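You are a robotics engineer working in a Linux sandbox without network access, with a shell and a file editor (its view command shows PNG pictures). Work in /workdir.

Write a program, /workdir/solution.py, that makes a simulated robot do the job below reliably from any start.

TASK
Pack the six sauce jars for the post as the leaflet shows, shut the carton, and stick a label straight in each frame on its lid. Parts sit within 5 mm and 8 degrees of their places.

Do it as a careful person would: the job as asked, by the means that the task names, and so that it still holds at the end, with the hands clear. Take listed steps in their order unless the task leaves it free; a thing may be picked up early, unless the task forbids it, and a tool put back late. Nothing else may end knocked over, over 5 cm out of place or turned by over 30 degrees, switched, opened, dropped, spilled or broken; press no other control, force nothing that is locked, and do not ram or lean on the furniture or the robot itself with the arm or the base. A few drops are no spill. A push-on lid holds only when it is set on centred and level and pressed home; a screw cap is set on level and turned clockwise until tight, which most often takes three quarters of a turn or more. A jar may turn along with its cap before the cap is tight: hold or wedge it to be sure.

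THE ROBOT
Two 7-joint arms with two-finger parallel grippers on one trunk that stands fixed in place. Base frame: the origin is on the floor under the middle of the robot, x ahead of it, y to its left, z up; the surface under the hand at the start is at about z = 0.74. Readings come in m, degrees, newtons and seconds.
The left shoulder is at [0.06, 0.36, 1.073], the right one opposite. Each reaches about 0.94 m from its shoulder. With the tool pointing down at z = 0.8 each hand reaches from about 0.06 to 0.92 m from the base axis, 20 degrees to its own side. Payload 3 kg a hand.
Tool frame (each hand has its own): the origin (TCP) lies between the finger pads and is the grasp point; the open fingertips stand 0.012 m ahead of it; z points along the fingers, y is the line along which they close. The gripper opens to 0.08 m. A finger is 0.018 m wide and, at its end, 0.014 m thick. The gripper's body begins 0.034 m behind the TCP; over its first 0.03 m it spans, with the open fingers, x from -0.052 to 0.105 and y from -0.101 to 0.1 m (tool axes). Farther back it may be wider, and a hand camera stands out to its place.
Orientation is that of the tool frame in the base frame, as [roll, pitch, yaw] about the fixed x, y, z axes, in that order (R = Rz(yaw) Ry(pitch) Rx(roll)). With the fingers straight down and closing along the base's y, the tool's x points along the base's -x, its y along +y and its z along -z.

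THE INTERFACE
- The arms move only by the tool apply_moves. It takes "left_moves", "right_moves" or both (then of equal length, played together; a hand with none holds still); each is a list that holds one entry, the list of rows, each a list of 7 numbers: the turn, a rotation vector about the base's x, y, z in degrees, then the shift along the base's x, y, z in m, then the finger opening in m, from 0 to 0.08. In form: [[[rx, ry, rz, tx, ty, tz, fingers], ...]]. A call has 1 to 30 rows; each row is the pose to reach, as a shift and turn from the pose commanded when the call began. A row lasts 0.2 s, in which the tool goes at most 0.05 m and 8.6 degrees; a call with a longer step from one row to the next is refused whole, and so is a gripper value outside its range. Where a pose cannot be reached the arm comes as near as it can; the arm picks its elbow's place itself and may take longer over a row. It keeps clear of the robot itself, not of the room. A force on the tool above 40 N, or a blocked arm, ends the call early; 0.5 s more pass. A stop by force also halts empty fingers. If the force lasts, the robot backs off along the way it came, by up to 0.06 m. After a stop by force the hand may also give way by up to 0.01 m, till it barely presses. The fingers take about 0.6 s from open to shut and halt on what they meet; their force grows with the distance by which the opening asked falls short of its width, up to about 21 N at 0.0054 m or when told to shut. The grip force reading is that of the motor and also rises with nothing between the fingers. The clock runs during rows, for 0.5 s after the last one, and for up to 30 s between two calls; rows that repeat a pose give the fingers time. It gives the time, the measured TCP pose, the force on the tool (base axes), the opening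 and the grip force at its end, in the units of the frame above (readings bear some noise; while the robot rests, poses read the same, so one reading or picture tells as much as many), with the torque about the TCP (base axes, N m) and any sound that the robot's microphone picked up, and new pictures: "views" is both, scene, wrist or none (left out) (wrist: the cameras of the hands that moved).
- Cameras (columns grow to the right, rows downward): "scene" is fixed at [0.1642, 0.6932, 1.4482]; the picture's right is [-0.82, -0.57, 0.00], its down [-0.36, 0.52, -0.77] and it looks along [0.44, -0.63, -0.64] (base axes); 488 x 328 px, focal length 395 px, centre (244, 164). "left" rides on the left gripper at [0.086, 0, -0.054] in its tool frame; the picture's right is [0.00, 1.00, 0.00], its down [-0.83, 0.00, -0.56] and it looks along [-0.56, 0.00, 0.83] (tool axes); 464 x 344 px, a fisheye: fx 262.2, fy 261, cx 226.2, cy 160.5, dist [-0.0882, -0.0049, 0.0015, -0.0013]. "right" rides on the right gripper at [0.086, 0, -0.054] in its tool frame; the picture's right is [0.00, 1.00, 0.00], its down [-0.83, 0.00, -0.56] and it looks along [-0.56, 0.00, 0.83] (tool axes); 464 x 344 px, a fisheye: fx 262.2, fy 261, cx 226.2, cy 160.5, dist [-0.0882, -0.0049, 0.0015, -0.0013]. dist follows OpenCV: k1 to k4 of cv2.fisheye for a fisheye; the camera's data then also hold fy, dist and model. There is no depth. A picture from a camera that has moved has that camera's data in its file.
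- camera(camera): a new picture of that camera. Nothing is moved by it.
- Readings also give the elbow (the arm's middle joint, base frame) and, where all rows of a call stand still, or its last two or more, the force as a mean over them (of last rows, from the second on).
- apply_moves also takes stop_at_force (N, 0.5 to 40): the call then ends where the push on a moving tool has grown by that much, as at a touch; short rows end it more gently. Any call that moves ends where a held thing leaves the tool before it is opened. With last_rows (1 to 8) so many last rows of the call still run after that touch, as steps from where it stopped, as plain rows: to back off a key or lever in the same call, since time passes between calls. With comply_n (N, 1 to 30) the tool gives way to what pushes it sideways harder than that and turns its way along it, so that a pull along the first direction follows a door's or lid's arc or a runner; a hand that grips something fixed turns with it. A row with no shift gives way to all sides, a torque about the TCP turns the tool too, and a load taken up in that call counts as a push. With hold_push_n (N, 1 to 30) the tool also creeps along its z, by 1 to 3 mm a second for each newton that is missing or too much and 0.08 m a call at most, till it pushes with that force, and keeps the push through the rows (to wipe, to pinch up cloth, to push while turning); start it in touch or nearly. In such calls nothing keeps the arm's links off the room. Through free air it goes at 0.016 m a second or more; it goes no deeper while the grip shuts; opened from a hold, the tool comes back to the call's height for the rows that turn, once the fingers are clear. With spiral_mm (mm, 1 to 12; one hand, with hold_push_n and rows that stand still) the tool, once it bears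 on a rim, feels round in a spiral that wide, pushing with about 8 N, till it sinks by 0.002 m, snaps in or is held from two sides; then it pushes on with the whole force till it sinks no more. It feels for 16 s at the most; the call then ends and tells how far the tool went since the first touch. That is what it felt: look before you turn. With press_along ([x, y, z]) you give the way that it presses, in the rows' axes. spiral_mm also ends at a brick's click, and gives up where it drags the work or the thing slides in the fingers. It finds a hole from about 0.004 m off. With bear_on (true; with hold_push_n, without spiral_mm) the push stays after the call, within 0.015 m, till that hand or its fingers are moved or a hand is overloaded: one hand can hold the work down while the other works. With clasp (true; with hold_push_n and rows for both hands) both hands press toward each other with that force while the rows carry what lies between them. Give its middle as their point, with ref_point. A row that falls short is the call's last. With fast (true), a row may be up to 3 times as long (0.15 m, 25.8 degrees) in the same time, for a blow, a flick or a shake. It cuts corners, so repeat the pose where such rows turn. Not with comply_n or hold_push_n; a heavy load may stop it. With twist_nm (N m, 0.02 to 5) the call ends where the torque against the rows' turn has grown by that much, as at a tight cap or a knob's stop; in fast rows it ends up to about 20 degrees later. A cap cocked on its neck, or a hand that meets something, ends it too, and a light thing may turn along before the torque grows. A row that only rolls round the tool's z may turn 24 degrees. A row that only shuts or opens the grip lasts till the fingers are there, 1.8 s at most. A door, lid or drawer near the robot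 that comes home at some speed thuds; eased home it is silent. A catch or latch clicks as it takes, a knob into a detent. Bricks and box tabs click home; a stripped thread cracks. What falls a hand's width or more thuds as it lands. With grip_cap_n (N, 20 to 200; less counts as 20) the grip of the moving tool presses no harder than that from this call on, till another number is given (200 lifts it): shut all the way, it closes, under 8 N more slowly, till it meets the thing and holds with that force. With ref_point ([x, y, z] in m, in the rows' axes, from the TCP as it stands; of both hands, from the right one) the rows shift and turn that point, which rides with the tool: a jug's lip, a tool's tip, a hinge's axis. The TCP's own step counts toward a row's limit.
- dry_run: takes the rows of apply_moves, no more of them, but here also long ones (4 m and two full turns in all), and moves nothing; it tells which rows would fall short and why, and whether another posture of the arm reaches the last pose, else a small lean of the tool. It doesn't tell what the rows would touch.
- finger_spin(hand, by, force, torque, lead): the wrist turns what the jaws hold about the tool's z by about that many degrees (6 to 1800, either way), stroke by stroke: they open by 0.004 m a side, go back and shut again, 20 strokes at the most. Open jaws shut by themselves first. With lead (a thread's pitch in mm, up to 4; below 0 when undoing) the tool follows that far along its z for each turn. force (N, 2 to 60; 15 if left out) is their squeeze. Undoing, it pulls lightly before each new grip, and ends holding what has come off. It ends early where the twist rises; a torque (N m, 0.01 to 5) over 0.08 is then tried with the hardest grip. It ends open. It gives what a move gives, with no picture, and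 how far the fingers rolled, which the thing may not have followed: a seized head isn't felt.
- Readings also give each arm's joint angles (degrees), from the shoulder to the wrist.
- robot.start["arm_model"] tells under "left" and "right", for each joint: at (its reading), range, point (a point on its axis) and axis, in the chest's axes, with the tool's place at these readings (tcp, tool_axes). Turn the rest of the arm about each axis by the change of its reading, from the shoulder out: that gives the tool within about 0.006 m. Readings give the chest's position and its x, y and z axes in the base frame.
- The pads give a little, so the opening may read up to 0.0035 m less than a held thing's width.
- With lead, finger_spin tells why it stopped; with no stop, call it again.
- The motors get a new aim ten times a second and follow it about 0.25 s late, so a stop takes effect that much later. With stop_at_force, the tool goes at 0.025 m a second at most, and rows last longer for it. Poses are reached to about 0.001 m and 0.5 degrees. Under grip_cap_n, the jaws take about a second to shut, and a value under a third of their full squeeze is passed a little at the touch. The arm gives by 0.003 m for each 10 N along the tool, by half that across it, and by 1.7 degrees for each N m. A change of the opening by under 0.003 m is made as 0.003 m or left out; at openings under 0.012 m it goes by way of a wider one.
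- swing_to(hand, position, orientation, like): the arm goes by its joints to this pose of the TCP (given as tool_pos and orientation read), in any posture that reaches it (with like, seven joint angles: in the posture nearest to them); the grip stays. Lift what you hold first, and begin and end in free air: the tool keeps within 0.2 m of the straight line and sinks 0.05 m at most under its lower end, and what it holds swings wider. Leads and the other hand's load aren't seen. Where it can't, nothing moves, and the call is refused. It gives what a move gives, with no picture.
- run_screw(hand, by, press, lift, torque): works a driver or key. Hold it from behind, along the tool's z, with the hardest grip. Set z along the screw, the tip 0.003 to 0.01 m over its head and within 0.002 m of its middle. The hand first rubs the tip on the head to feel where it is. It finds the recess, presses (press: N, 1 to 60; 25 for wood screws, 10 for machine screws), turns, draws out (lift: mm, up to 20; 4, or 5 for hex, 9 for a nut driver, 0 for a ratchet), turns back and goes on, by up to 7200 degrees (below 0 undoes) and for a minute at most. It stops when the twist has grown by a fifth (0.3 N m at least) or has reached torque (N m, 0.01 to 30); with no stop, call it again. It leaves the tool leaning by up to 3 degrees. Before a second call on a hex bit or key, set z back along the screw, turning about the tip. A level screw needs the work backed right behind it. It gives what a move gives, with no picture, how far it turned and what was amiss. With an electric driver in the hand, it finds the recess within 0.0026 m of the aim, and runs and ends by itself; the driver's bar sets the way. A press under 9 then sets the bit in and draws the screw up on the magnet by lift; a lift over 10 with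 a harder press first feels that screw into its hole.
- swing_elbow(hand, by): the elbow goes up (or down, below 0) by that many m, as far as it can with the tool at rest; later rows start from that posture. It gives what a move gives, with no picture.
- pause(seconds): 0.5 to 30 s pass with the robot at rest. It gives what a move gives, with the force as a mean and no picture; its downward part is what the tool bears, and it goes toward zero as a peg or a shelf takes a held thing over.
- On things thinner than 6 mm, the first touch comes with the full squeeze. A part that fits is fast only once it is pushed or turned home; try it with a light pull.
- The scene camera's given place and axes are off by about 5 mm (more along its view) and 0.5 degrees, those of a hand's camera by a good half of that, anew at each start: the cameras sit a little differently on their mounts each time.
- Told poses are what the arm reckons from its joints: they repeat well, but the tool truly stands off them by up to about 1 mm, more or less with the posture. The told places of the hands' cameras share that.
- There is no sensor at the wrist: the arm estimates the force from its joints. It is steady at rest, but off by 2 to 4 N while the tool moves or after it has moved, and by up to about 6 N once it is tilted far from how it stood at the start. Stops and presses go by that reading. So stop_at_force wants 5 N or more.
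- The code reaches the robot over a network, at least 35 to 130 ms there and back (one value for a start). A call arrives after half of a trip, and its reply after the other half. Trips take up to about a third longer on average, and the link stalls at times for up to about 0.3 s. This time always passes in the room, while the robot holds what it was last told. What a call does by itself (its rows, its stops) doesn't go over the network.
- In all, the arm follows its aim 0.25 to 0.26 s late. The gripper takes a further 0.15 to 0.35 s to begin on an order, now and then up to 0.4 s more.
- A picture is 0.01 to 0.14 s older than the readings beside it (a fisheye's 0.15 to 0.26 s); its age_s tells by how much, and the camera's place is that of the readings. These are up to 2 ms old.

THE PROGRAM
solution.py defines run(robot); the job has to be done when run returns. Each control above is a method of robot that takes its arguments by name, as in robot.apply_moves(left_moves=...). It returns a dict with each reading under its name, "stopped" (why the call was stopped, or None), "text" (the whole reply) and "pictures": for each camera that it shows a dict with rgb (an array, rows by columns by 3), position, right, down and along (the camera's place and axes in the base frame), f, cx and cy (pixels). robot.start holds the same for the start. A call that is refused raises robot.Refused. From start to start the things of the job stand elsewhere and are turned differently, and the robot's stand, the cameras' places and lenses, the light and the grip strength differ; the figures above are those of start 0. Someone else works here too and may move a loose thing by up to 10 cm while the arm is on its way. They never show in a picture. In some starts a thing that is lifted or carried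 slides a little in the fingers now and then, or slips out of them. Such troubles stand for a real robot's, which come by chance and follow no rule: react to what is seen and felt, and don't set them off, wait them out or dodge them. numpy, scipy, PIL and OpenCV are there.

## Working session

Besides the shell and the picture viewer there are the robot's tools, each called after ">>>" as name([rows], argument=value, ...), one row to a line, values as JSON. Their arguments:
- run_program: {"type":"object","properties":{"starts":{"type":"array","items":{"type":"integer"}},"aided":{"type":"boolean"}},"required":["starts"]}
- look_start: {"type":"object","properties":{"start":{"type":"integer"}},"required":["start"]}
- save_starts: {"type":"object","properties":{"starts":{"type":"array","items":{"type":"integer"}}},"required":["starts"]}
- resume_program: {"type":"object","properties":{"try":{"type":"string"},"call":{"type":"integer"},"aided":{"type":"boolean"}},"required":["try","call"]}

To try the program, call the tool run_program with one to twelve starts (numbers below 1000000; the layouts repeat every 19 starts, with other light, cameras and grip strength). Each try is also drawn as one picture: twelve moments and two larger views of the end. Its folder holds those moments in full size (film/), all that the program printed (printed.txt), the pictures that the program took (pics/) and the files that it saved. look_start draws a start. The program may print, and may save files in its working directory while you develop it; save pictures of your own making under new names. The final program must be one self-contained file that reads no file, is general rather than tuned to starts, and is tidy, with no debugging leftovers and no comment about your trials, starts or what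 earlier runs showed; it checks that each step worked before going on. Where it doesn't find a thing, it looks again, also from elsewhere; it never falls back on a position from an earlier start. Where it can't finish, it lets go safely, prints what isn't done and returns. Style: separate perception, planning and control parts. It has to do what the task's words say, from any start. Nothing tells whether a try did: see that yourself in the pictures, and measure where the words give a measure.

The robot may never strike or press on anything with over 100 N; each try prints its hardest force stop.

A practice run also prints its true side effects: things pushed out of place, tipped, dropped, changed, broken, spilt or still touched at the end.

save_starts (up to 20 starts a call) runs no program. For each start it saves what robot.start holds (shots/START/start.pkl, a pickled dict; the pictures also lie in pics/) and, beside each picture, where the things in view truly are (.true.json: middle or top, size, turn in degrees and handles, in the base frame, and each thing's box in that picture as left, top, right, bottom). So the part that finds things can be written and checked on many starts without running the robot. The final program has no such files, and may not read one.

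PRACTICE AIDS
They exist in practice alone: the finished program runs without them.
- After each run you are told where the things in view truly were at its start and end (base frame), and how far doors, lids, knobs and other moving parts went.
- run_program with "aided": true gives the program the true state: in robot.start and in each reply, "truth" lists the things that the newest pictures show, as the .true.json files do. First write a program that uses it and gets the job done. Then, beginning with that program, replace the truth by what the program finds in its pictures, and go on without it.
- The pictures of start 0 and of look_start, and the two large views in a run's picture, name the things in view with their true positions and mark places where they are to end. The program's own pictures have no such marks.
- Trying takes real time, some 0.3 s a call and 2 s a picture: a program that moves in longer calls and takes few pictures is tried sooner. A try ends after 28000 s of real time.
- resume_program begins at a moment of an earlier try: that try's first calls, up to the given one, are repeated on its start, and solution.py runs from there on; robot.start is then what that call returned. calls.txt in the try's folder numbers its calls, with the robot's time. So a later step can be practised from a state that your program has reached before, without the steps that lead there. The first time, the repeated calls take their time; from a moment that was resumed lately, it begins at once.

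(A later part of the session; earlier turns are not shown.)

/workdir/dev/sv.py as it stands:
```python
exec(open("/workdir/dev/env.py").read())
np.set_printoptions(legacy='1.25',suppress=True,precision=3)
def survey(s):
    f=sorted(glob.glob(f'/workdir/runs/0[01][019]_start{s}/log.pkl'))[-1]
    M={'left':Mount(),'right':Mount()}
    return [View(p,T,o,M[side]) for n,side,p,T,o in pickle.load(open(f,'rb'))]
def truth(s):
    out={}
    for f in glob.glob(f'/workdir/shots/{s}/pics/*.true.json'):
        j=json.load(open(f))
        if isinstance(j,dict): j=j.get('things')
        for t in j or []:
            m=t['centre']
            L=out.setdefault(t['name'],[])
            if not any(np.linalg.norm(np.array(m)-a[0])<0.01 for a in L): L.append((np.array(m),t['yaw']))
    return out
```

```bash
cd /workdir; cat dev/e3.py dev/e4.py dev/e8.py dev/t8.py; ls runs; ls runs/005_start0 runs/005_start0/film | head -40; cat runs/005_start0/printed.txt | cut -c1-260 | head -120
```

```text
def run(robot):
    np.set_printoptions(suppress=True,precision=2)
    L=Arm(robot,'left'); R=Arm(robot,'right')
    R.move(tool_pose([0.35,-0.5,1.05],0))
    P=upright(0.4556,0.0185,0.74,-100.33)
    g=at(P,0,0,14)
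    L.move(up(g,0.04),opening=0.048,hold=1); L.settle(up(g,0.04)); L.look('pad_pre')
    L.move(g,step=0.005,stop_at_force=6); L.grip(0.040); L.grip(0.036); L.grip(0.033); L.look('pad_grip')
    L.move(up(g,0.06),step=0.02,hold=1); L.look('pad_lift')
    p=at(C,0,0,14+4)
    L.move(up(p,0.055),hold=1); L.settle(up(p,0.055)); L.look('pad_hover')
    L.move(up(p,0.008),step=0.005,stop_at_force=6); L.move(up(p,-0.004),step=0.001,stop_at_force=5); L.grip(0.048); L.move(up(p,0.09),hold=2); L.look('pad_done')
    D=upright(0.5353,0.2995,0.747,-101.34)
    g=at(D,0,0,30)
    L.move(up(p,0.16),up(g,0.14),up(g,0.03),opening=0.022,hold=1); L.settle(up(g,0.03)); L.look('long_pre')
    L.move(g,step=0.005,stop_at_force=6); L.settle(g); L.grip(0.0); L.look('long_grip')
    L.move(up(g,0.02),step=0.005); L.move(up(g,0.13),hold=1); L.look('long_lift')
    p=at(C,0,0,14+30)
    L.move(up(p,0.13),up(p,0.04),hold=1); L.settle(up(p,0.04)); L.look('long_hover')
    L.move(up(p,0.02),step=0.002,stop_at_force=6); L.look('long_mid'); L.move(up(p,-0.003),step=0.0015,stop_at_force=10); L.look('long_in')
    L.grip(0.02); L.move(up(p,0.07),hold=2); L.look('long_done')
    for k,D in enumerate((upright(0.494,0.3077,0.747,-101.37),upright(0.4526,0.3162,0.747,-101.32))):
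        g=at(D,-16,0,30)
        L.move(up(L.pose,0.05),up(g,0.14),up(g,0.03),opening=0.022,hold=1); L.settle(up(g,0.03)); L.look('short_pre')
        L.move(g,step=0.005,stop_at_force=6); L.settle(g); L.grip(0.0)
        L.move(up(g,0.02),step=0.005); L.move(up(g,0.13),hold=1); L.look('short_lift')
        p=at(C@upright((31.5,-31.5)[k]*MM,0,0,90),-16,0,14+30)
        L.move(up(p,0.13),up(p,0.04),hold=1); L.settle(up(p,0.04)); L.look('short_hover')
        L.move(up(p,0.02),step=0.002,stop_at_force=6);  L.move(up(p,-0.003),step=0.0015,stop_at_force=10); L.look('short_in')
        L.grip(0.02); L.move(up(p,0.07),hold=2); L.look('short_done')
    L.move(tool_pose([0.45,0.35,1.0],0))
    for k,(S,cell) in enumerate((((0.4975,-0.1285),(63,31.5)),((0.5015,-0.2115),(0,31.5)))):
        g=at(upright(*S,0.74),0,0,48+2,45)
        R.move(up(g,0.15),up(g,0.03),opening=0.066,hold=1); R.settle(up(g,0.03)); R.look('slv_pre')
        R.move(g,step=0.005,stop_at_force=6); R.grip(0.053); R.grip(0.050); R.look('slv_grip'); 
        if k: R.grip(0.046)
        R.move(up(g,0.08),step=0.02,hold=1); R.look('slv_lift')
        p=at(C,*cell,14+50,135)
        R.move(up(p,0.07),up(p,0.04),hold=1); R.settle(up(p,0.04)); R.look('slv_hover')
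        R.move(up(p,0.006),step=0.005,stop_at_force=6);  R.move(up(p,-0.001),step=0.001,stop_at_force=5)
        R.grip(0.060); R.move(up(p,0.07),hold=2); R.look('slv_done')
    for k,(S,cell) in enumerate((((0.5865,-0.1635),(63,31.5)),)):
        g=at(upright(*S,0.74),0,0,66,45)
        R.move(up(g,0.1),up(g,0.03),opening=0.060,hold=1); R.settle(up(g,0.03)); R.look('jar_pre')
        R.move(g,step=0.005,stop_at_force=6); R.grip(0.03); R.look('jar_grip')
        R.move(up(g,0.09),step=0.02,hold=1); R.look('jar_lift')
        p=at(C,*cell,14+66,135)
        R.move(up(p,0.075),up(p,0.055),hold=1); R.settle(up(p,0.055)); R.look('jar_hover')
        R.move(up(p,0.03),step=0.003,stop_at_force=6);R.move(up(p,0.006),step=0.003,stop_at_force=6);  R.move(up(p,-0.003),step=0.001,stop_at_force=5)
        R.grip(0.054); R.move(up(p,0.07),hold=2); R.look('jar_done')
    R.move(tool_pose([0.35,-0.5,1.05],0))
    D=upright(0.6593,0.2805,0.74,-98.14)
    g=at(D,0,0,96,90)
    L.move(up(g,0.15),up(g,0.04),opening=0.04,hold=1); L.settle(up(g,0.04)); L.look('lid_pre')
    L.move(g,step=0.005,stop_at_force=6); L.settle(g); L.grip(0.0); L.look('lid_grip')
    L.move(up(g,0.12),step=0.02,hold=1); L.look('lid_lift')
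    p=at(C,0,0,24+96,90)
    L.move(up(p,0.095),up(p,0.07),step=0.02,hold=1); L.settle(up(p,0.07)); L.look('lid_hover')
    L.move(up(p,0.028),step=0.005,stop_at_force=6); L.settle(up(p,0.028)); L.look('lid_low')
    L.move(up(p,-0.006),step=0.0015,stop_at_force=20); L.grip(0.04); L.move(up(p,0.07),hold=2); L.look('lid_done'); L.scene()
def side_grip(place,heading,alpha):
    """fingers point along heading, alpha below level; closing up and down; camera on the left"""
    T=turn(Z,heading)@turn(Y,-(90-alpha))@turn(Z,-90)@DOWN; T[:3,3]=place; return T
def run(robot):
    np.set_printoptions(suppress=True,precision=2)
    L=Arm(robot,'left'); R=Arm(robot,'right')
    L.move(tool_pose([0.60,0.1,0.98],0),hold=2)
    def raw(d,n=2):
        r=robot.apply_moves(left_moves=[[[*d,0.04]]*n]); L.read(r); print('RAW',d,desc(L.pose),r['left_joint angles'])
    for d in [[0]*6]*2+[[0,0,0.1,0,0,0]]*5+[[0,0,-0.1,0,0,0]]*5+[[0,0,0,0.0002,0,0]]*5+[[0,0,0,-0.0002,0,0]]*5+[[0,0,0,0,0.0003,0]]*4+[[0,0,0,0,-0.0003,0]]*4: raw(d)
    lab=upright(0.8075,0.315,0.826,3)
    a=40
    g=side_grip(apply(lab,[-0.032,0,0.002]),3,a)
    pre=g@shift(0,0,-0.02); pre[:3,3]=g[:3,3]+[-0.04,0,0.0]
    L.move(tool_pose([0.62,0.3,1.0],-60),up(pre,0.1),opening=0.05,hold=2); print(L.reply['text'])
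    L.move(pre,step=0.01,hold=2); L.look('pre'); L.scene()
    L.move(g,step=0.004,hold=2,stop_at_force=6); L.look('in')
    L.grip(0.02); L.look('half'); L.grip(0.0); L.look('shut'); L.scene(); print(L.reply['text'])
    L.move(shift(0.003,0,0.015)@g,step=0.003,hold=2); L.look('up1')
    L.move(shift(0.01,0,0.035)@g,step=0.003,hold=2); L.look('up2'); L.scene()
    L.move(shift(0.015,0,0.06)@g,step=0.003,hold=2); L.look('up3')
    L.move(shift(0.0,0,0.12)@g,step=0.005,hold=2); L.look('up4'); L.scene()
def run(robot):
    np.set_printoptions(suppress=True,precision=2)
    R=Arm(robot,'right'); S=SHOULDER['right']; out=[]
    def dry(*Ts):
        rows=[[*map(float,Rotation.from_matrix(T[:3,:3]@R.pose[:3,:3].T).as_rotvec(degrees=True)),*map(float,T[:3,3]-R.pose[:3,3]),0.08] for T in Ts]
        return robot.dry_run(right_moves=[rows])
    R.move(tool_pose([0.45,-0.25,0.93],20),hold=2)
    first=True
    for az in (35,0):
      for d in (0.18,0.21,0.24,0.28,0.78,0.80,0.82):
        for z in (0.79,0.90):
            p=S+d*np.array([np.cos(np.radians(az)),np.sin(np.radians(az)),0]); p[2]=z
            r=dry(tool_pose([p[0],p[1],0.92],az),tool_pose(p,az))
            if first: print({k:v for k,v in r.items() if k!='pictures'}); first=False
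            if az==35 or d<0.3: print(az,d,z,r['text'][:230].replace('\n',' '))
    for d in (0.26,0.22):
      for yaw in (35,100,-30):
        p=S+d*np.array([np.cos(np.radians(35)),np.sin(np.radians(35)),0]); p[2]=0.9
        R.move(tool_pose(p,yaw),hold=3); print(R.reply['right_joint angles'])
        p[2]=0.84; R.move(tool_pose(p,yaw),hold=3); print(R.reply['right_joint angles'])
    R.move(tool_pose([0.45,-0.25,0.93],20),hold=2); print(R.reply['right_joint angles']); print(R.reply['text'])
exec(open('dev/sv.py').read())
W={**pickle.load(open('tmp/world0.pkl','rb')),**pickle.load(open('tmp/world10.pkl','rb'))}
SH={s.name:s for s in (CARTON,PAD,RACK,SLEEVE,JAR,LID,FEEDER,LEAFLET,LONG,SHORT,FRAGILE,ADDRESS)}
COL={'carton':(40,90,150),'lid':(60,140,200),'foam pad':(255,255,255),'net sleeve':(200,120,255),'sauce jar':(0,220,255),'leaflet':(110,110,110),'fragile label':(0,0,255),'address label':(255,255,255),'label feeder':(120,60,20)}
ims=[];strips=[]
for s in range(19):
    im=np.zeros((320,380,3),np.uint8)
    for k,ps in W[s].items():
        for p in ps:
            for q in apply(p,SH[k].tops): cv2.circle(im,(int((0.62-q[1])/0.0031),int((1.14-q[0])/0.0031)),1,COL.get(k,(80,200,120)),-1)
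    cv2.putText(im,str(s),(5,16),0,0.55,(0,255,255),2); cv2.rectangle(im,(0,0),(379,319),(90,90,90)); ims.append(im)
    V=survey(s); L=W[s]['lid'][0]; L=L if abs(wrap(yaw_of(L)+90))<90 else L@turn(Z,180)
    def orth(v,T,xr,yr,res):
        g=np.stack([*np.meshgrid(np.arange(*xr,res)*MM,np.arange(yr[1],yr[0],-res)*MM)],-1); g=np.dstack([g,0*g[...,0]])
        px=v.project(apply(T,g)).astype(np.float32); o=cv2.remap(v.rgb,px,None,cv2.INTER_CUBIC); return np.clip(o*220/np.percentile(o,98),0,255).astype(np.uint8)[...,::-1]
    a=orth(V[2],L@shift(0,-.069,0)@turn(X,90),(-100,100),(0,70),1.0)
    P=W[s]['leaflet'][0]@turn(X,60); v=max(V,key=lambda v:v.shows(v.project(apply(P,np.c_[area((50,150),(15,85))*MM,np.zeros(len(area((50,150),(15,85))))]))).mean()-np.linalg.norm(v.eye-P[:3,3])*.3)
    b=orth(v,P,(35,165),(5,96),1.3)
    strips.append(np.hstack([a[:70],b[:70]]))
    print(s,'feeder',desc(W[s]['fragile label'][0]),'lid',desc(L))
sheet(ims+strips,'tmp/a.png',1900)
002_start4
003_start0
004_start0
005_start0
006_start0
007_start0
008_start0
009_start1
009_start8
010_start0
010_start10
010_start11
010_start12
010_start13
010_start2
010_start3
010_start4
010_start5
010_start6
010_start7
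010_start9
011_start14
011_start15
011_start16
011_start17
011_start18
012_start0
runs/005_start0:
calls.txt
film
film.png
log.pkl
pics
printed.txt
solution.py

runs/005_start0/film:
00_0s.png
01_16s.png
02_34s.png
03_50s.png
04_70s.png
05_90s.png
06_115s.png
07_139s.png
08_165s.png
09_194s.png
10_231s.png
11_244s.png
t1.9 right [349.7 -500.1 1049.5 | 179.90 0.20 180.00] err [-0.3 -0.1 -0.5] [-0.1 -0.2 -0. ] F [-0.4 -1.6 -0.8] T [-0.05, -0.14, -0.06] op 0.0799 gf 0.0 stop None []
t5.3 left [455.7 17.6 793.8 | 179.80 0.10 79.60] err [ 0.1 -0.9 -0.2] [-0.2 -0.1  0.1] F [-0.3  0.7 -0.4] T [0.05, 0.11, -0.11] op 0.0481 gf 0.0 stop None []
t6.3 left [455.1 18.5 793.6 | -179.80 -0.30 79.70] err [-0.5  0.  -0.4] [ 0.2  0.3 -0. ] F [-0.2 -0.2 -0.3] T [0.07, 0.12, -0.09] op 0.0481 gf 0.1 stop None []
t7.2 left [456.3 19.2 794.9 | -179.90 0.40 79.70] err [0.7 0.7 0.9] [ 0.1 -0.4 -0. ] F [-0.8 -0.2  0.2] T [0.03, -0.01, -0.11] op 0.0481 gf 0.1 stop None []
t8.2 left [455.8 18.1 793.7 | 179.80 0.10 79.70] err [ 0.2 -0.4 -0.3] [-0.2 -0.1 -0. ] F [-0.4  0.1  0.2] T [-0.05, 0.04, -0.12] op 0.0481 gf 0.1 stop None []
   PIC pad_pre
t10.5 left [455.3 18.5 753.8 | -179.80 -0.30 79.70] err [-0.3  0.  -0.2] [ 0.2  0.3 -0. ] F [-1.1  0.4 -0.2] T [-0.01, 0.03, -0.1] op 0.0481 gf 0.0 stop None []
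t11.8 left [455.3 18.5 753.7 | -179.80 -0.30 79.70] err [ 0.   0.  -0.1] [0. 0. 0.] F [-0.9  0.4 -0.2] T [-0.01, 0.04, -0.1] op 0.04 gf 0.1 stop None []
t13.3 left [455.3 18.5 753.7 | -179.80 -0.30 79.70] err [0. 0. 0.] [0. 0. 0.] F [-1.   0.3 -0.3] T [-0.01, 0.03, -0.1] op 0.0359 gf 0.1 stop None []
t14.6 left [455.3 18.5 753.7 | -179.80 -0.30 79.70] err [0. 0. 0.] [0. 0. 0.] F [-1.1  0.3 -0.5] T [-0.01, 0.0, -0.09] op 0.0297 gf 13.6 stop stopped in row 2 (left hand): the held thing left the tool; the commanded pose is now the measured one ['stopped in ro
   PIC pad_grip
t16.4 left [454.9 18.7 814.1 | 180.00 0.00 79.80] err [-0.7  0.2  0.1] [ 0.  -0.  -0.1] F [-0.2  0.3 -1.1] T [-0.08, 0.1, -0.21] op 0.0327 gf 0.1 stop None []
   PIC pad_lift
t18.5 left [655.1 -0.3 813.1 | -179.90 -0.10 89.60] err [0.5 0.  0.1] [0.1 0.1 0.1] F [-0.7 -0.2 -0.9] T [-0.01, 0.17, -0.08] op 0.0327 gf 0.1 stop None []
t19.5 left [655.0 -0.4 813.2 | -180.00 -0.10 89.50] err [ 0.4 -0.1  0.2] [-0.   0.1  0.2] F [-0.8 -0.1 -0.9] T [-0.01, 0.17, -0.08] op 0.0327 gf 0.0 stop None []
t20.4 left [655.0 -0.4 813.2 | -180.00 -0.10 89.50] err [ 0.4 -0.1  0.2] [-0.   0.1  0.2] F [-0.7 -0.1 -1. ] T [-0.02, 0.18, -0.07] op 0.0327 gf 0.2 stop None []
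t21.4 left [653.9 -0.2 812.2 | 179.80 0.30 90.00] err [-0.7  0.1 -0.8] [-0.2 -0.3 -0.3] F [-1.2  1.1 -1.1] T [-0.09, 0.02, -0.17] op 0.0327 gf 0.1 stop None []
   PIC pad_hover
t24.1 left [655.1 -0.2 766.0 | 180.00 -0.10 89.50] err [0.5 0.1 0. ] [-0.   0.1  0.2] F [0.2 0.1 0.2] T [-0.12, -0.04, -0.08] op 0.0327 gf 0.1 stop None []
t27.5 left [654.1 -0.8 756.3 | 180.00 -0.10 89.50] err [-0.5 -0.5  2.3] [-0.   0.1  0.2] F [0.2 0.8 0.5] T [-0.11, 0.18, 0.01] op 0.0327 gf 0.0 stop stopped in row 13 (left hand): the force on the tool changed by as much as was asked; the commanded pose now li
t28.9 left [654.1 -0.8 756.3 | 180.00 -0.10 89.50] err [0. 0. 0.] [0. 0. 0.] F [0.6 0.7 0.1] T [-0.13, 0.21, 0.01] op 0.0478 gf 0.0 stop None []
t30.4 left [654.6 0.5 848.3 | 180.00 0.20 89.90] err [0.  0.8 0.3] [-0.  -0.2 -0.2] F [ 0.   0.6 -0.3] T [-0.13, 0.14, -0.18] op 0.0478 gf 0.1 stop None []
   PIC pad_done
t34.1 left [534.8 299.3 806.8 | -179.70 -0.10 78.50] err [-0.5 -0.2 -0.2] [0.3 0.1 0.2] F [ 0.5  0.2 -0.1] T [0.03, 0.18, -0.12] op 0.0216 gf 0.0 stop None []
t35.1 left [536.0 299.3 806.6 | 179.90 0.30 79.00] err [ 0.7 -0.2 -0.4] [-0.1 -0.3 -0.3] F [-0.5  0.3 -1.5] T [0.04, 0.12, -0.06] op 0.0216 gf 0.1 stop None []
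t36.1 left [535.0 299.5 807.7 | 179.90 -0.40 78.50] err [-0.3  0.   0.7] [-0.1  0.4  0.2] F [-0.5  0.2 -1.3] T [-0.05, 0.08, -0.06] op 0.0216 gf 0.0 stop None []
t37.0 left [535.9 299.6 806.4 | 179.90 0.30 78.50] err [ 0.6  0.1 -0.6] [-0.1 -0.3  0.2] F [-0.6 -0.3 -0.8] T [0.02, 0.07, -0.08] op 0.0216 gf 0.0 stop None []
   PIC long_pre
t38.2 left [535.5 299.2 802.8 | 179.80 0.30 78.50] err [ 0.2 -0.3 25.8] [-0.2 -0.3  0.2] F [ 0.4  0.9 -0.4] T [-0.1, 0.1, -0.04] op 0.0216 gf 0.1 stop stopped in row 3 (left hand): the force on the tool changed by as much as was asked; the commanded pose now l
t39.2 left [541.7 298.5 792.4 | 174.90 -0.40 78.80] err [ 6.4 -1.  15.4] [-5.1  0.4 -0.1] F [ 0.1 -0.1 29.1] T [-0.36, -2.62, -0.06] op 0.0216 gf 0.1 stop None []
t40.1 left [542.5 298.3 792.0 | 174.20 -0.30 78.60] err [ 7.2 -1.2 15. ] [-5.8  0.3  0.1] F [-2.2 -0.2  2.2] T [-0.09, -0.46, -0.09] op 0.0216 gf 0.0 stop stopped in row 2 (left hand): the force on the tool passed its limit at 55 N (the readings are from after
t41.1 left [542.1 298.5 792.1 | 175.70 -0.20 78.60] err [ 6.8 -1.  15.1] [-4.3  0.2  0.1] F [ 0.6  0.6 28.3] T [-0.61, -2.47, -0.08] op 0.0216 gf 0.1 stop None ['stops so far: 1, the hardest at 55 N']
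t42.4 left [541.7 298.8 793.5 | 176.20 -0.30 78.60] err [-0.4  0.3  1.4] [0.5 0.1 0. ] F [-3.   1.6 33.4] T [-0.56, -2.37, -0.16] op 0.0 gf 16.0 stop None ['stops so far: 1, the hardest at 55 N']
   PIC long_grip
t43.6 left [537.6 299.0 797.2 | 179.30 0.10 78.80] err [ 2.3 -0.5  0.2] [-0.7 -0.1 -0.1] F [ 6.  -0.3 31. ] T [-0.4, -2.46, -0.1] op 0.0 gf 16.8 stop None ['stops so far: 1, the hardest at 55 N']
t45.0 left [525.9 300.9 890.2 | -174.40 0.30 78.80] err [ -9.4   1.4 -16.8] [ 5.6 -0.3 -0.1] F [ 0.3 -0.1 -1. ] T [-0.06, 0.21, -0.07] op 0.0 gf 16.4 stop None ['stops so far: 1, the hardest at 55 N']
   PIC long_lift
t48.2 left [654.3 -0.1 823.4 | -179.80 -0.10 89.60] err [-0.3  0.2 -0.6] [0.2 0.1 0.1] F [-0.4  0.4  0.2] T [-0.11, 0.14, -0.11] op 0.0 gf 16.2 stop None ['stops so far: 1, the hardest at 55 N']
t49.2 left [654.5 -0.0 823.7 | -179.80 -0.10 89.60] err [-0.1  0.3 -0.3] [0.2 0.1 0.1] F [-0.4  0.5  0.2] T [-0.11, 0.14, -0.11] op 0.0 gf 16.5 stop None ['stops so far: 1, the hardest at 55 N']
t50.2 left [655.8 -0.2 824.7 | 179.90 0.30 89.60] err [1.2 0.1 0.7] [-0.1 -0.3  0.1] F [-0.1  1.3 -0.1] T [-0.15, 0.14, -0.14] op 0.0 gf 16.6 stop None ['stops so far: 1, the hardest at 55 N']
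t51.1 left [654.3 -0.5 823.2 | 179.80 -0.10 89.60] err [-0.3 -0.2 -0.8] [-0.2  0.1  0.1] F [ 0.5  1.  -1. ] T [-0.22, 0.13, -0.1] op 0.0 gf 15.8 stop None ['stops so far: 1, the hardest at 55 N']
   PIC long_hover
t53.8 left [654.1 -0.5 804.2 | 179.80 -0.10 89.60] err [-0.5 -0.2  0.2] [-0.2  0.1  0.1] F [-0.3 -0.4  0.3] T [0.0, 0.16, -0.04] op 0.0 gf 16.5 stop None ['stops so far: 1, the hardest at 55 N']
   PIC long_mid
t57.7 left [655.0 -0.1 781.2 | -179.80 0.10 89.60] err [0.4 0.2 0.2] [ 0.2 -0.1  0.1] F [-0.5 -0.3  0.1] T [0.1, 0.12, 0.01] op 0.0 gf 16.9 stop None ['stops so far: 1, the hardest at 55 N']
   PIC long_in
t59.1 left [655.0 -0.1 781.3 | -179.80 0.10 90.10] err [0.  0.  0.1] [-0.  -0.  -0.5] F [-0.3 -0.4  0.2] T [0.13, 0.1, -0.06] op 0.02 gf 0.0 stop None ['stops so far: 1, the hardest at 55 N']
t60.5 left [654.6 -0.2 854.5 | -179.80 0.10 89.70] err [0.  0.1 0.5] [ 0.2 -0.1 -0. ] F [ 0.2  1.5 -0.1] T [-0.04, 0.13, -0.1] op 0.02 gf 0.1 stop None ['stops so far: 1, the hardest at 55 N']
   PIC long_done
t64.3 left [496.5 323.0 807.0 | -179.90 -0.10 78.40] err [-0.7 -0.4  0. ] [0.1 0.1 0.2] F [-0.2 -0.3  0.1] T [-0.06, 0.17, -0.01] op 0.023 gf 0.0 stop None ['stops so far: 1, the hardest at 55 N']
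t65.3 left [497.5 323.8 807.1 | 180.00 -0.10 78.40] err [0.3 0.4 0.1] [-0.   0.1  0.2] F [-0.3 -0.2 -0.2] T [-0.07, 0.12, 0.03] op 0.023 gf 0.0 stop None ['stops so far: 1, the hardest at 55 N']
t66.3 left [497.4 323.9 807.0 | 179.60 0.20 78.90] err [0.2 0.5 0. ] [-0.4 -0.2 -0.3] F [-0.2 -0.2 -0.5] T [-0.02, 0.11, -0.08] op 0.023 gf 0.0 stop None ['stops so far: 1, the hardest at 55 N']
t67.3 left [497.5 323.0 806.7 | 180.00 -0.10 78.40] err [ 0.3 -0.4 -0.3] [-0.   0.1  0.2] F [-0.5  0.1  0. ] T [0.0, 0.05, -0.08] op 0.023 gf 0.0 stop None ['stops so far: 1, the hardest at 55 N']
   PIC short_pre
t69.1 left [497.0 322.4 776.9 | -179.90 -0.10 78.90] err [-0.2 -1.  -0.1] [ 0.1  0.1 -0.3] F [-0.4  0.2  0.1] T [0.03, -0.01, -0.14] op 0.023 gf 0.1 stop None ['stops so far: 1, the hardest at 55 N']
t70.1 left [497.1 324.1 776.9 | -179.90 -0.10 78.40] err [-0.1  0.7 -0.1] [0.1 0.1 0.2] F [-0.2  0.1 -0.2] T [-0.01, 0.02, -0.16] op 0.023 gf 0.1 stop None ['stops so far: 1, the hardest at 55 N']
t71.1 left [497.8 323.5 777.0 | 179.70 0.20 79.00] err [0.6 0.1 0. ] [-0.3 -0.2 -0.4] F [-0.5 -0.1  0.3] T [-0.04, -0.04, -0.07] op 0.023 gf 0.0 stop None ['stops so far: 1, the hardest at 55 N']
t72.1 left [496.7 322.6 776.9 | -179.90 -0.10 78.40] err [-0.5 -0.8 -0.1] [0.1 0.1 0.2] F [-0.1  0.4 -0.8] T [-0.09, 0.04, -0.12] op 0.023 gf 0.2 stop None ['stops so far: 1, the hardest at 55 N']
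t73.4 left [496.4 323.1 777.2 | -179.90 -0.10 78.40] err [-0.3  0.5  0.3] [0. 0. 0.] F [-0.5  0.8 -0.8] T [-0.12, 0.05, -0.11] op 0.0024 gf 21.1 stop None ['stops so far: 1, the hardest at 55 N']
t74.8 left [497.5 323.6 796.9 | -179.90 -0.10 78.40] err [ 0.3  0.2 -0.1] [0.1 0.1 0.2] F [-0.4 -0.4 -1.2] T [-0.03, 0.13, -0.22] op 0.0024 gf 21.2 stop None ['stops so far: 1, the hardest at 55 N']
t76.2 left [497.0 323.7 906.6 | -179.80 0.20 79.00] err [-0.2  0.3 -0.4] [ 0.2 -0.2 -0.4] F [ 0.3  0.7 -0.4] T [-0.19, 0.23, -0.11] op 0.0024 gf 20.7 stop None ['stops so far: 1, the hardest at 55 N']
   PIC short_lift
t80.2 left [638.8 -32.1 824.4 | 179.80 0.10 179.50] err [ 0.4 -0.4  0.4] [-0.2 -0.1  0.2] F [0.  0.4 0.3] T [-0.08, 0.11, -0.09] op 0.0024 gf 20.7 stop None ['stops so far: 1, the hardest at 55 N']
t81.2 left [638.2 -31.6 824.4 | -180.00 -0.20 179.50] err [-0.2  0.1  0.4] [-0.   0.2  0.2] F [-0.5  0.  -0.1] T [0.03, 0.17, -0.13] op 0.0024 gf 21.1 stop None ['stops so far: 1, the hardest at 55 N']
t82.2 left [638.1 -31.5 823.6 | 179.80 0.10 180.00] err [-0.3  0.2 -0.4] [-0.2 -0.1 -0.3] F [ 0.   0.1 -0.3] T [-0.02, 0.15, -0.11] op 0.0024 gf 20.9 stop None ['stops so far: 1, the hardest at 55 N']
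t83.2 left [638.9 -31.9 824.3 | -179.50 0.00 179.50] err [ 0.5 -0.2  0.3] [0.5 0.  0.2] F [0.2 0.3 0.3] T [-0.02, 0.16, -0.11] op 0.0024 gf 20.9 stop None ['stops so far: 1, the hardest at 55 N']
   PIC short_hover
t86.0 left [638.2 -31.6 803.4 | -179.90 -0.00 179.50] err [-0.2  0.1 -0.6] [0.1 0.  0.2] F [0.9 1.  0.7] T [-0.12, 0.23, -0.18] op 0.0024 gf 21.0 stop None ['stops so far: 1, the hardest at 55 N']
t89.6 left [638.2 -32.1 780.7 | 179.70 -0.20 180.00] err [-0.2 -0.4 -0.3] [-0.3  0.2 -0.3] F [-0.1 -0.4 -0.6] T [0.08, 0.21, -0.01] op 0.0024 gf 20.7 stop None ['stops so far: 1, the hardest at 55 N']
   PIC short_in
t90.9 left [638.2 -32.0 780.8 | 179.70 -0.20 180.00] err [0.  0.1 0.1] [0. 0. 0.] F [ 0.  -0.4 -0.6] T [0.08, 0.22, -0.01] op 0.0194 gf 0.1 stop None ['stops so far: 1, the hardest at 55 N']
t92.2 left [638.5 -31.0 854.6 | -179.90 0.20 179.50] err [0.1 0.7 0.6] [ 0.1 -0.2  0.2] F [-0.5  1.6 -0.2] T [-0.05, -0.06, 0.01] op 0.0194 gf 0.1 stop None ['stops so far: 1, the hardest at 55 N']
   PIC short_done
t96.7 left [455.6 331.9 806.4 | 179.70 0.00 78.50] err [-0.1  0.  -0.6] [-0.3 -0.   0.2] F [-1.1 -0.2  1. ] T [0.08, -0.05, -0.04] op 0.0224 gf 0.0 stop None ['stops so far: 1, the hardest at 55 N']
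t97.7 left [456.0 331.2 807.6 | -179.80 0.00 78.90] err [ 0.3 -0.7  0.6] [ 0.2 -0.  -0.2] F [-0.1  0.   0. ] T [-0.02, 0.09, -0.09] op 0.0224 gf 0.0 stop None ['stops so far: 1, the hardest at 55 N']
t98.6 left [455.0 331.9 806.3 | -179.80 0.00 78.90] err [-0.7  0.  -0.7] [ 0.2 -0.  -0.2] F [0.  0.2 0.1] T [0.0, 0.16, -0.06] op 0.0224 gf 0.0 stop None ['stops so far: 1, the hardest at 55 N']
t99.6 left [455.9 332.5 807.4 | -179.80 0.00 78.40] err [0.2 0.6 0.4] [0.2 0.  0.3] F [-0.5 -0.5 -0.2] T [0.05, 0.11, -0.17] op 0.0224 gf 0.0 stop None ['stops so far: 1, the hardest at 55 N']
   PIC short_pre
t101.7 left [455.8 331.7 777.1 | 179.70 0.00 78.50] err [ 0.1 -0.2  0.1] [-0.3 -0.   0.2] F [0.2 0.2 0.6] T [-0.03, 0.21, -0.04] op 0.0224 gf 0.1 stop None ['stops so far: 1, the hardest at 55 N']
t102.6 left [455.8 331.6 777.1 | 179.70 0.00 79.00] err [ 0.1 -0.3  0.1] [-0.3  0.  -0.3] F [0.3 0.  1. ] T [0.02, 0.25, -0.05] op 0.0224 gf 0.0 stop None ['stops so far: 1, the hardest at 55 N']
t103.6 left [455.5 332.2 777.3 | -179.90 0.00 78.60] err [-0.2  0.3  0.3] [0.1 0.  0.1] F [ 0.  -0.7  0.9] T [0.11, 0.11, -0.05] op 0.0224 gf 0.1 stop None ['stops so far: 1, the hardest at 55 N']
t104.6 left [455.6 331.4 776.2 | -179.80 0.00 78.60] err [-0.1 -0.5 -0.8] [0.2 0.  0.1] F [ 0.  -0.2  0.2] T [0.05, 0.23, -0.04] op 0.0224 gf 0.0 stop None ['stops so far: 1, the hardest at 55 N']
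t105.9 left [455.7 331.4 776.2 | -179.90 0.00 78.60] err [0.1 0.  0. ] [-0.1  0.   0. ] F [ 0.2 -0.1  0.4] T [0.04, 0.24, -0.04] op 0.0024 gf 21.4 stop None ['stops so far: 1, the hardest at 55 N']
t107.5 left [456.3 332.2 797.5 | -179.80 0.00 78.60] err [0.6 0.3 0.5] [0.2 0.  0.1] F [ 0.1 -0.6 -0.2] T [0.11, 0.14, -0.2] op 0.0024 gf 20.8 stop None ['stops so far: 1, the hardest at 55 N']
t108.9 left [454.9 331.9 907.1 | 179.90 0.10 78.70] err [-0.8  0.   0.1] [-0.1 -0.1 -0. ] F [-0.5  0.7 -0.6] T [-0.1, 0.08, -0.07] op 0.0024 gf 21.0 stop None ['stops so far: 1, the hardest at 55 N']
   PIC short_lift
t113.0 left [639.7 31.4 823.6 | 179.90 0.10 179.60] err [ 0.9  0.1 -0.4] [-0.1 -0.1  0.1] F [ 0.  -0.5  0. ] T [0.03, 0.07, -0.13] op 0.0024 gf 21.0 stop None ['stops so far: 1, the hardest at 55 N']
t113.9 left [638.4 31.7 823.7 | 179.90 0.10 179.60] err [-0.4  0.4 -0.3] [-0.1 -0.1  0.1] F [ 0.  -0.3  0.4] T [-0.07, 0.03, -0.08] op 0.0024 gf 21.1 stop None ['stops so far: 1, the hardest at 55 N']
t114.9 left [638.9 30.6 824.5 | -179.80 -0.30 179.60] err [ 0.1 -0.7  0.5] [0.2 0.3 0.1] F [-0.5  0.1 -0.7] T [-0.06, 0.08, 0.0] op 0.0024 gf 20.7 stop None ['stops so far: 1, the hardest at 55 N']
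t115.9 left [638.8 31.6 824.6 | 179.90 0.10 -179.90] err [0.  0.3 0.6] [-0.1 -0.1 -0.4] F [ 0.7  0.3 -0.2] T [-0.07, 0.17, -0.05] op 0.0024 gf 21.1 stop None ['stops so far: 1, the hardest at 55 N']
   PIC short_hover
t118.7 left [638.9 31.5 803.1 | 179.90 0.10 179.60] err [ 0.1  0.2 -0.9] [-0.1 -0.1  0.1] F [0.1 0.6 0.3] T [0.03, 0.02, -0.07] op 0.0024 gf 21.4 stop None ['stops so far: 1, the hardest at 55 N']
t122.3 left [638.6 31.2 781.5 | -179.80 -0.30 179.60] err [-0.2 -0.1  0.5] [0.2 0.3 0.1] F [ 0.3  0.9 -0.4] T [-0.07, 0.14, 0.03] op 0.0024 gf 20.8 stop None ['stops so far: 1, the hardest at 55 N']
   PIC short_in
t123.6 left [638.5 31.3 781.4 | -179.80 -0.30 179.60] err [-0.1  0.1 -0.1] [0. 0. 0.] F [ 0.3  1.  -0.3] T [-0.09, 0.15, 0.03] op 0.0194 gf 0.0 stop None ['stops so far: 1, the hardest at 55 N']
t125.0 left [638.7 31.3 853.8 | 179.90 0.00 179.60] err [-0.1  0.  -0.2] [-0.1 -0.   0.1] F [-0.6 -0.3  0.6] T [0.1, 0.08, -0.06] op 0.0194 gf 0.0 stop None ['stops so far: 1, the hardest at 55 N']
   PIC short_done
t127.6 left [449.7 349.8 1000.2 | 179.90 0.30 180.00] err [-0.3 -0.2  0.2] [-0.1 -0.3 -0. ] F [-0.1 -0.1 -0.6] T [-0.08, 0.02, 0.0] op 0.0194 gf 0.1 stop None ['stops so far: 1, the hardest at 55 N']
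t131.2 right [496.7 -128.3 819.6 | -179.90 -0.20 -135.00] err [-0.8  0.2 -0.4] [ 0.1  0.2 -0. ] F [ 0.   1.  -0.2] T [-0.15, -0.14, -0.14] op 0.0659 gf 0.1 stop None ['stops so far: 1, the hardest at 55 N']
t132.2 right [498.3 -129.0 820.1 | -179.90 -0.20 -135.10] err [ 0.8 -0.5  0.1] [0.1 0.2 0.1] F [0.2 1.3 0. ] T [-0.15, -0.13, -0.04] op 0.0659 gf 0.0 stop None ['stops so far: 1, the hardest at 55 N']
t133.1 right [497.9 -127.9 820.1 | -179.80 0.30 -135.10] err [0.4 0.6 0.1] [ 0.2 -0.3  0.1] F [ 1.   1.  -0.2] T [-0.09, -0.11, -0.09] op 0.0659 gf 0.1 stop None ['stops so far: 1, the hardest at 55 N']
t134.1 right [497.3 -129.2 820.1 | 179.80 -0.00 -134.70] err [-0.2 -0.7  0.1] [-0.2  0.  -0.3] F [-0.2 -0.1 -1. ] T [0.07, -0.11, -0.15] op 0.0659 gf 0.0 stop None ['stops so far: 1, the hardest at 55 N']
   PIC slv_pre
t136.2 right [496.9 -128.0 790.2 | 179.80 0.00 -135.20] err [-0.6  0.5  0.2] [-0.2 -0.   0.2] F [-0.7 -1.1  1.3] T [0.04, -0.16, -0.08] op 0.0659 gf 0.0 stop None ['stops so far: 1, the hardest at 55 N']
t137.5 right [496.9 -128.0 790.5 | 179.80 0.00 -135.20] err [0.  0.  0.3] [0. 0. 0.] F [-0.5 -1.3  2.1] T [0.07, -0.12, -0.05] op 0.051 gf 0.9 stop None ['stops so far: 1, the hardest at 55 N']
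t138.7 right [496.9 -128.0 790.7 | 179.80 0.00 -135.20] err [0.  0.  0.2] [0. 0. 0.] F [-0.6 -1.1  1.8] T [0.07, -0.13, -0.05] op 0.0508 gf 1.7 stop stopped in row 2 (right hand): the held thing left the tool; the commanded pose is now the measured one ['stops
   PIC slv_grip
t140.4 right [496.9 -128.6 870.1 | 179.80 0.00 -135.20] err [-0.6 -0.1  0.1] [-0.2 -0.   0.2] F [-0.4  1.  -2.8] T [-0.25, 0.01, -0.17] op 0.0505 gf 1.3 stop None ['stops so far: 1, the hardest at 55 N']
   PIC slv_lift
t142.4 right [686.8 -63.7 843.5 | -179.80 0.00 -135.20] err [ 1.1 -0.2 -0.5] [ 0.2 -0.  -0.1] F [0.9 1.1 0.7] T [-0.26, 0.01, -0.13] op 0.0505 gf 1.2 stop None ['stops so far: 1, the hardest at 55 N']
t143.4 right [685.2 -63.4 844.6 | -179.80 0.00 -135.20] err [-0.5  0.1  0.6] [ 0.2 -0.  -0.1] F [0.4 0.6 0.8] T [-0.28, -0.12, -0.17] op 0.0505 gf 0.9 stop None ['stops so far: 1, the hardest at 55 N']
t144.4 right [685.4 -63.2 843.4 | 179.70 0.10 -135.20] err [-0.3  0.3 -0.6] [-0.3 -0.1 -0.1] F [0.1 1.2 0.8] T [-0.26, -0.13, -0.07] op 0.0505 gf 1.2 stop None ['stops so far: 1, the hardest at 55 N']
t145.3 right [686.0 -64.1 844.6 | -179.80 0.00 -135.70] err [ 0.3 -0.6  0.6] [0.2 0.  0.4] F [-0.1  0.7  1.1] T [-0.34, -0.07, -0.04] op 0.0505 gf 1.1 stop None ['stops so far: 1, the hardest at 55 N']
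   PIC slv_hover
t147.4 right [685.7 -63.4 810.0 | -179.80 0.00 -135.20] err [-0.   0.1  0. ] [ 0.2 -0.  -0.1] F [-0.1  0.6  0.2] T [-0.03, 0.0, 0.06] op 0.0505 gf 0.9 stop None ['stops so far: 1, the hardest at 55 N']
t149.6 right [686.1 -63.3 802.9 | 179.70 0.10 -135.20] err [ 0.4  0.2 -0.1] [-0.3 -0.1 -0.1] F [ 0.7 -0.1 -2. ] T [0.04, -0.06, -0.13] op 0.0505 gf 0.9 stop None ['stops so far: 1, the hardest at 55 N']
t151.0 right [686.2 -63.4 802.9 | 179.70 0.10 -135.20] err [ 0.1 -0.1  0. ] [0. 0. 0.] F [ 0.6  0.  -1.8] T [0.02, -0.07, -0.13] op 0.0605 gf 0.0 stop None ['stops so far: 1, the hardest at 55 N']
t152.3 right [684.7 -63.4 873.8 | 179.70 -0.20 -135.70] err [-1.   0.1 -0.2] [-0.3  0.2  0.4] F [ 3.  -0.7 -2.6] T [-0.04, 0.13, -0.2] op 0.0605 gf 0.1 stop None ['stops so far: 1, the hardest at 55 N']
   PIC slv_done
t155.2 right [502.0 -211.1 820.1 | -179.50 0.10 -134.80] err [0.5 0.4 0.1] [ 0.5 -0.1 -0.2] F [ 0.6  0.4 -3.2] T [-0.1, 0.17, -0.14] op 0.0664 gf 0.1 stop None ['stops so far: 1, the hardest at 55 N']
```

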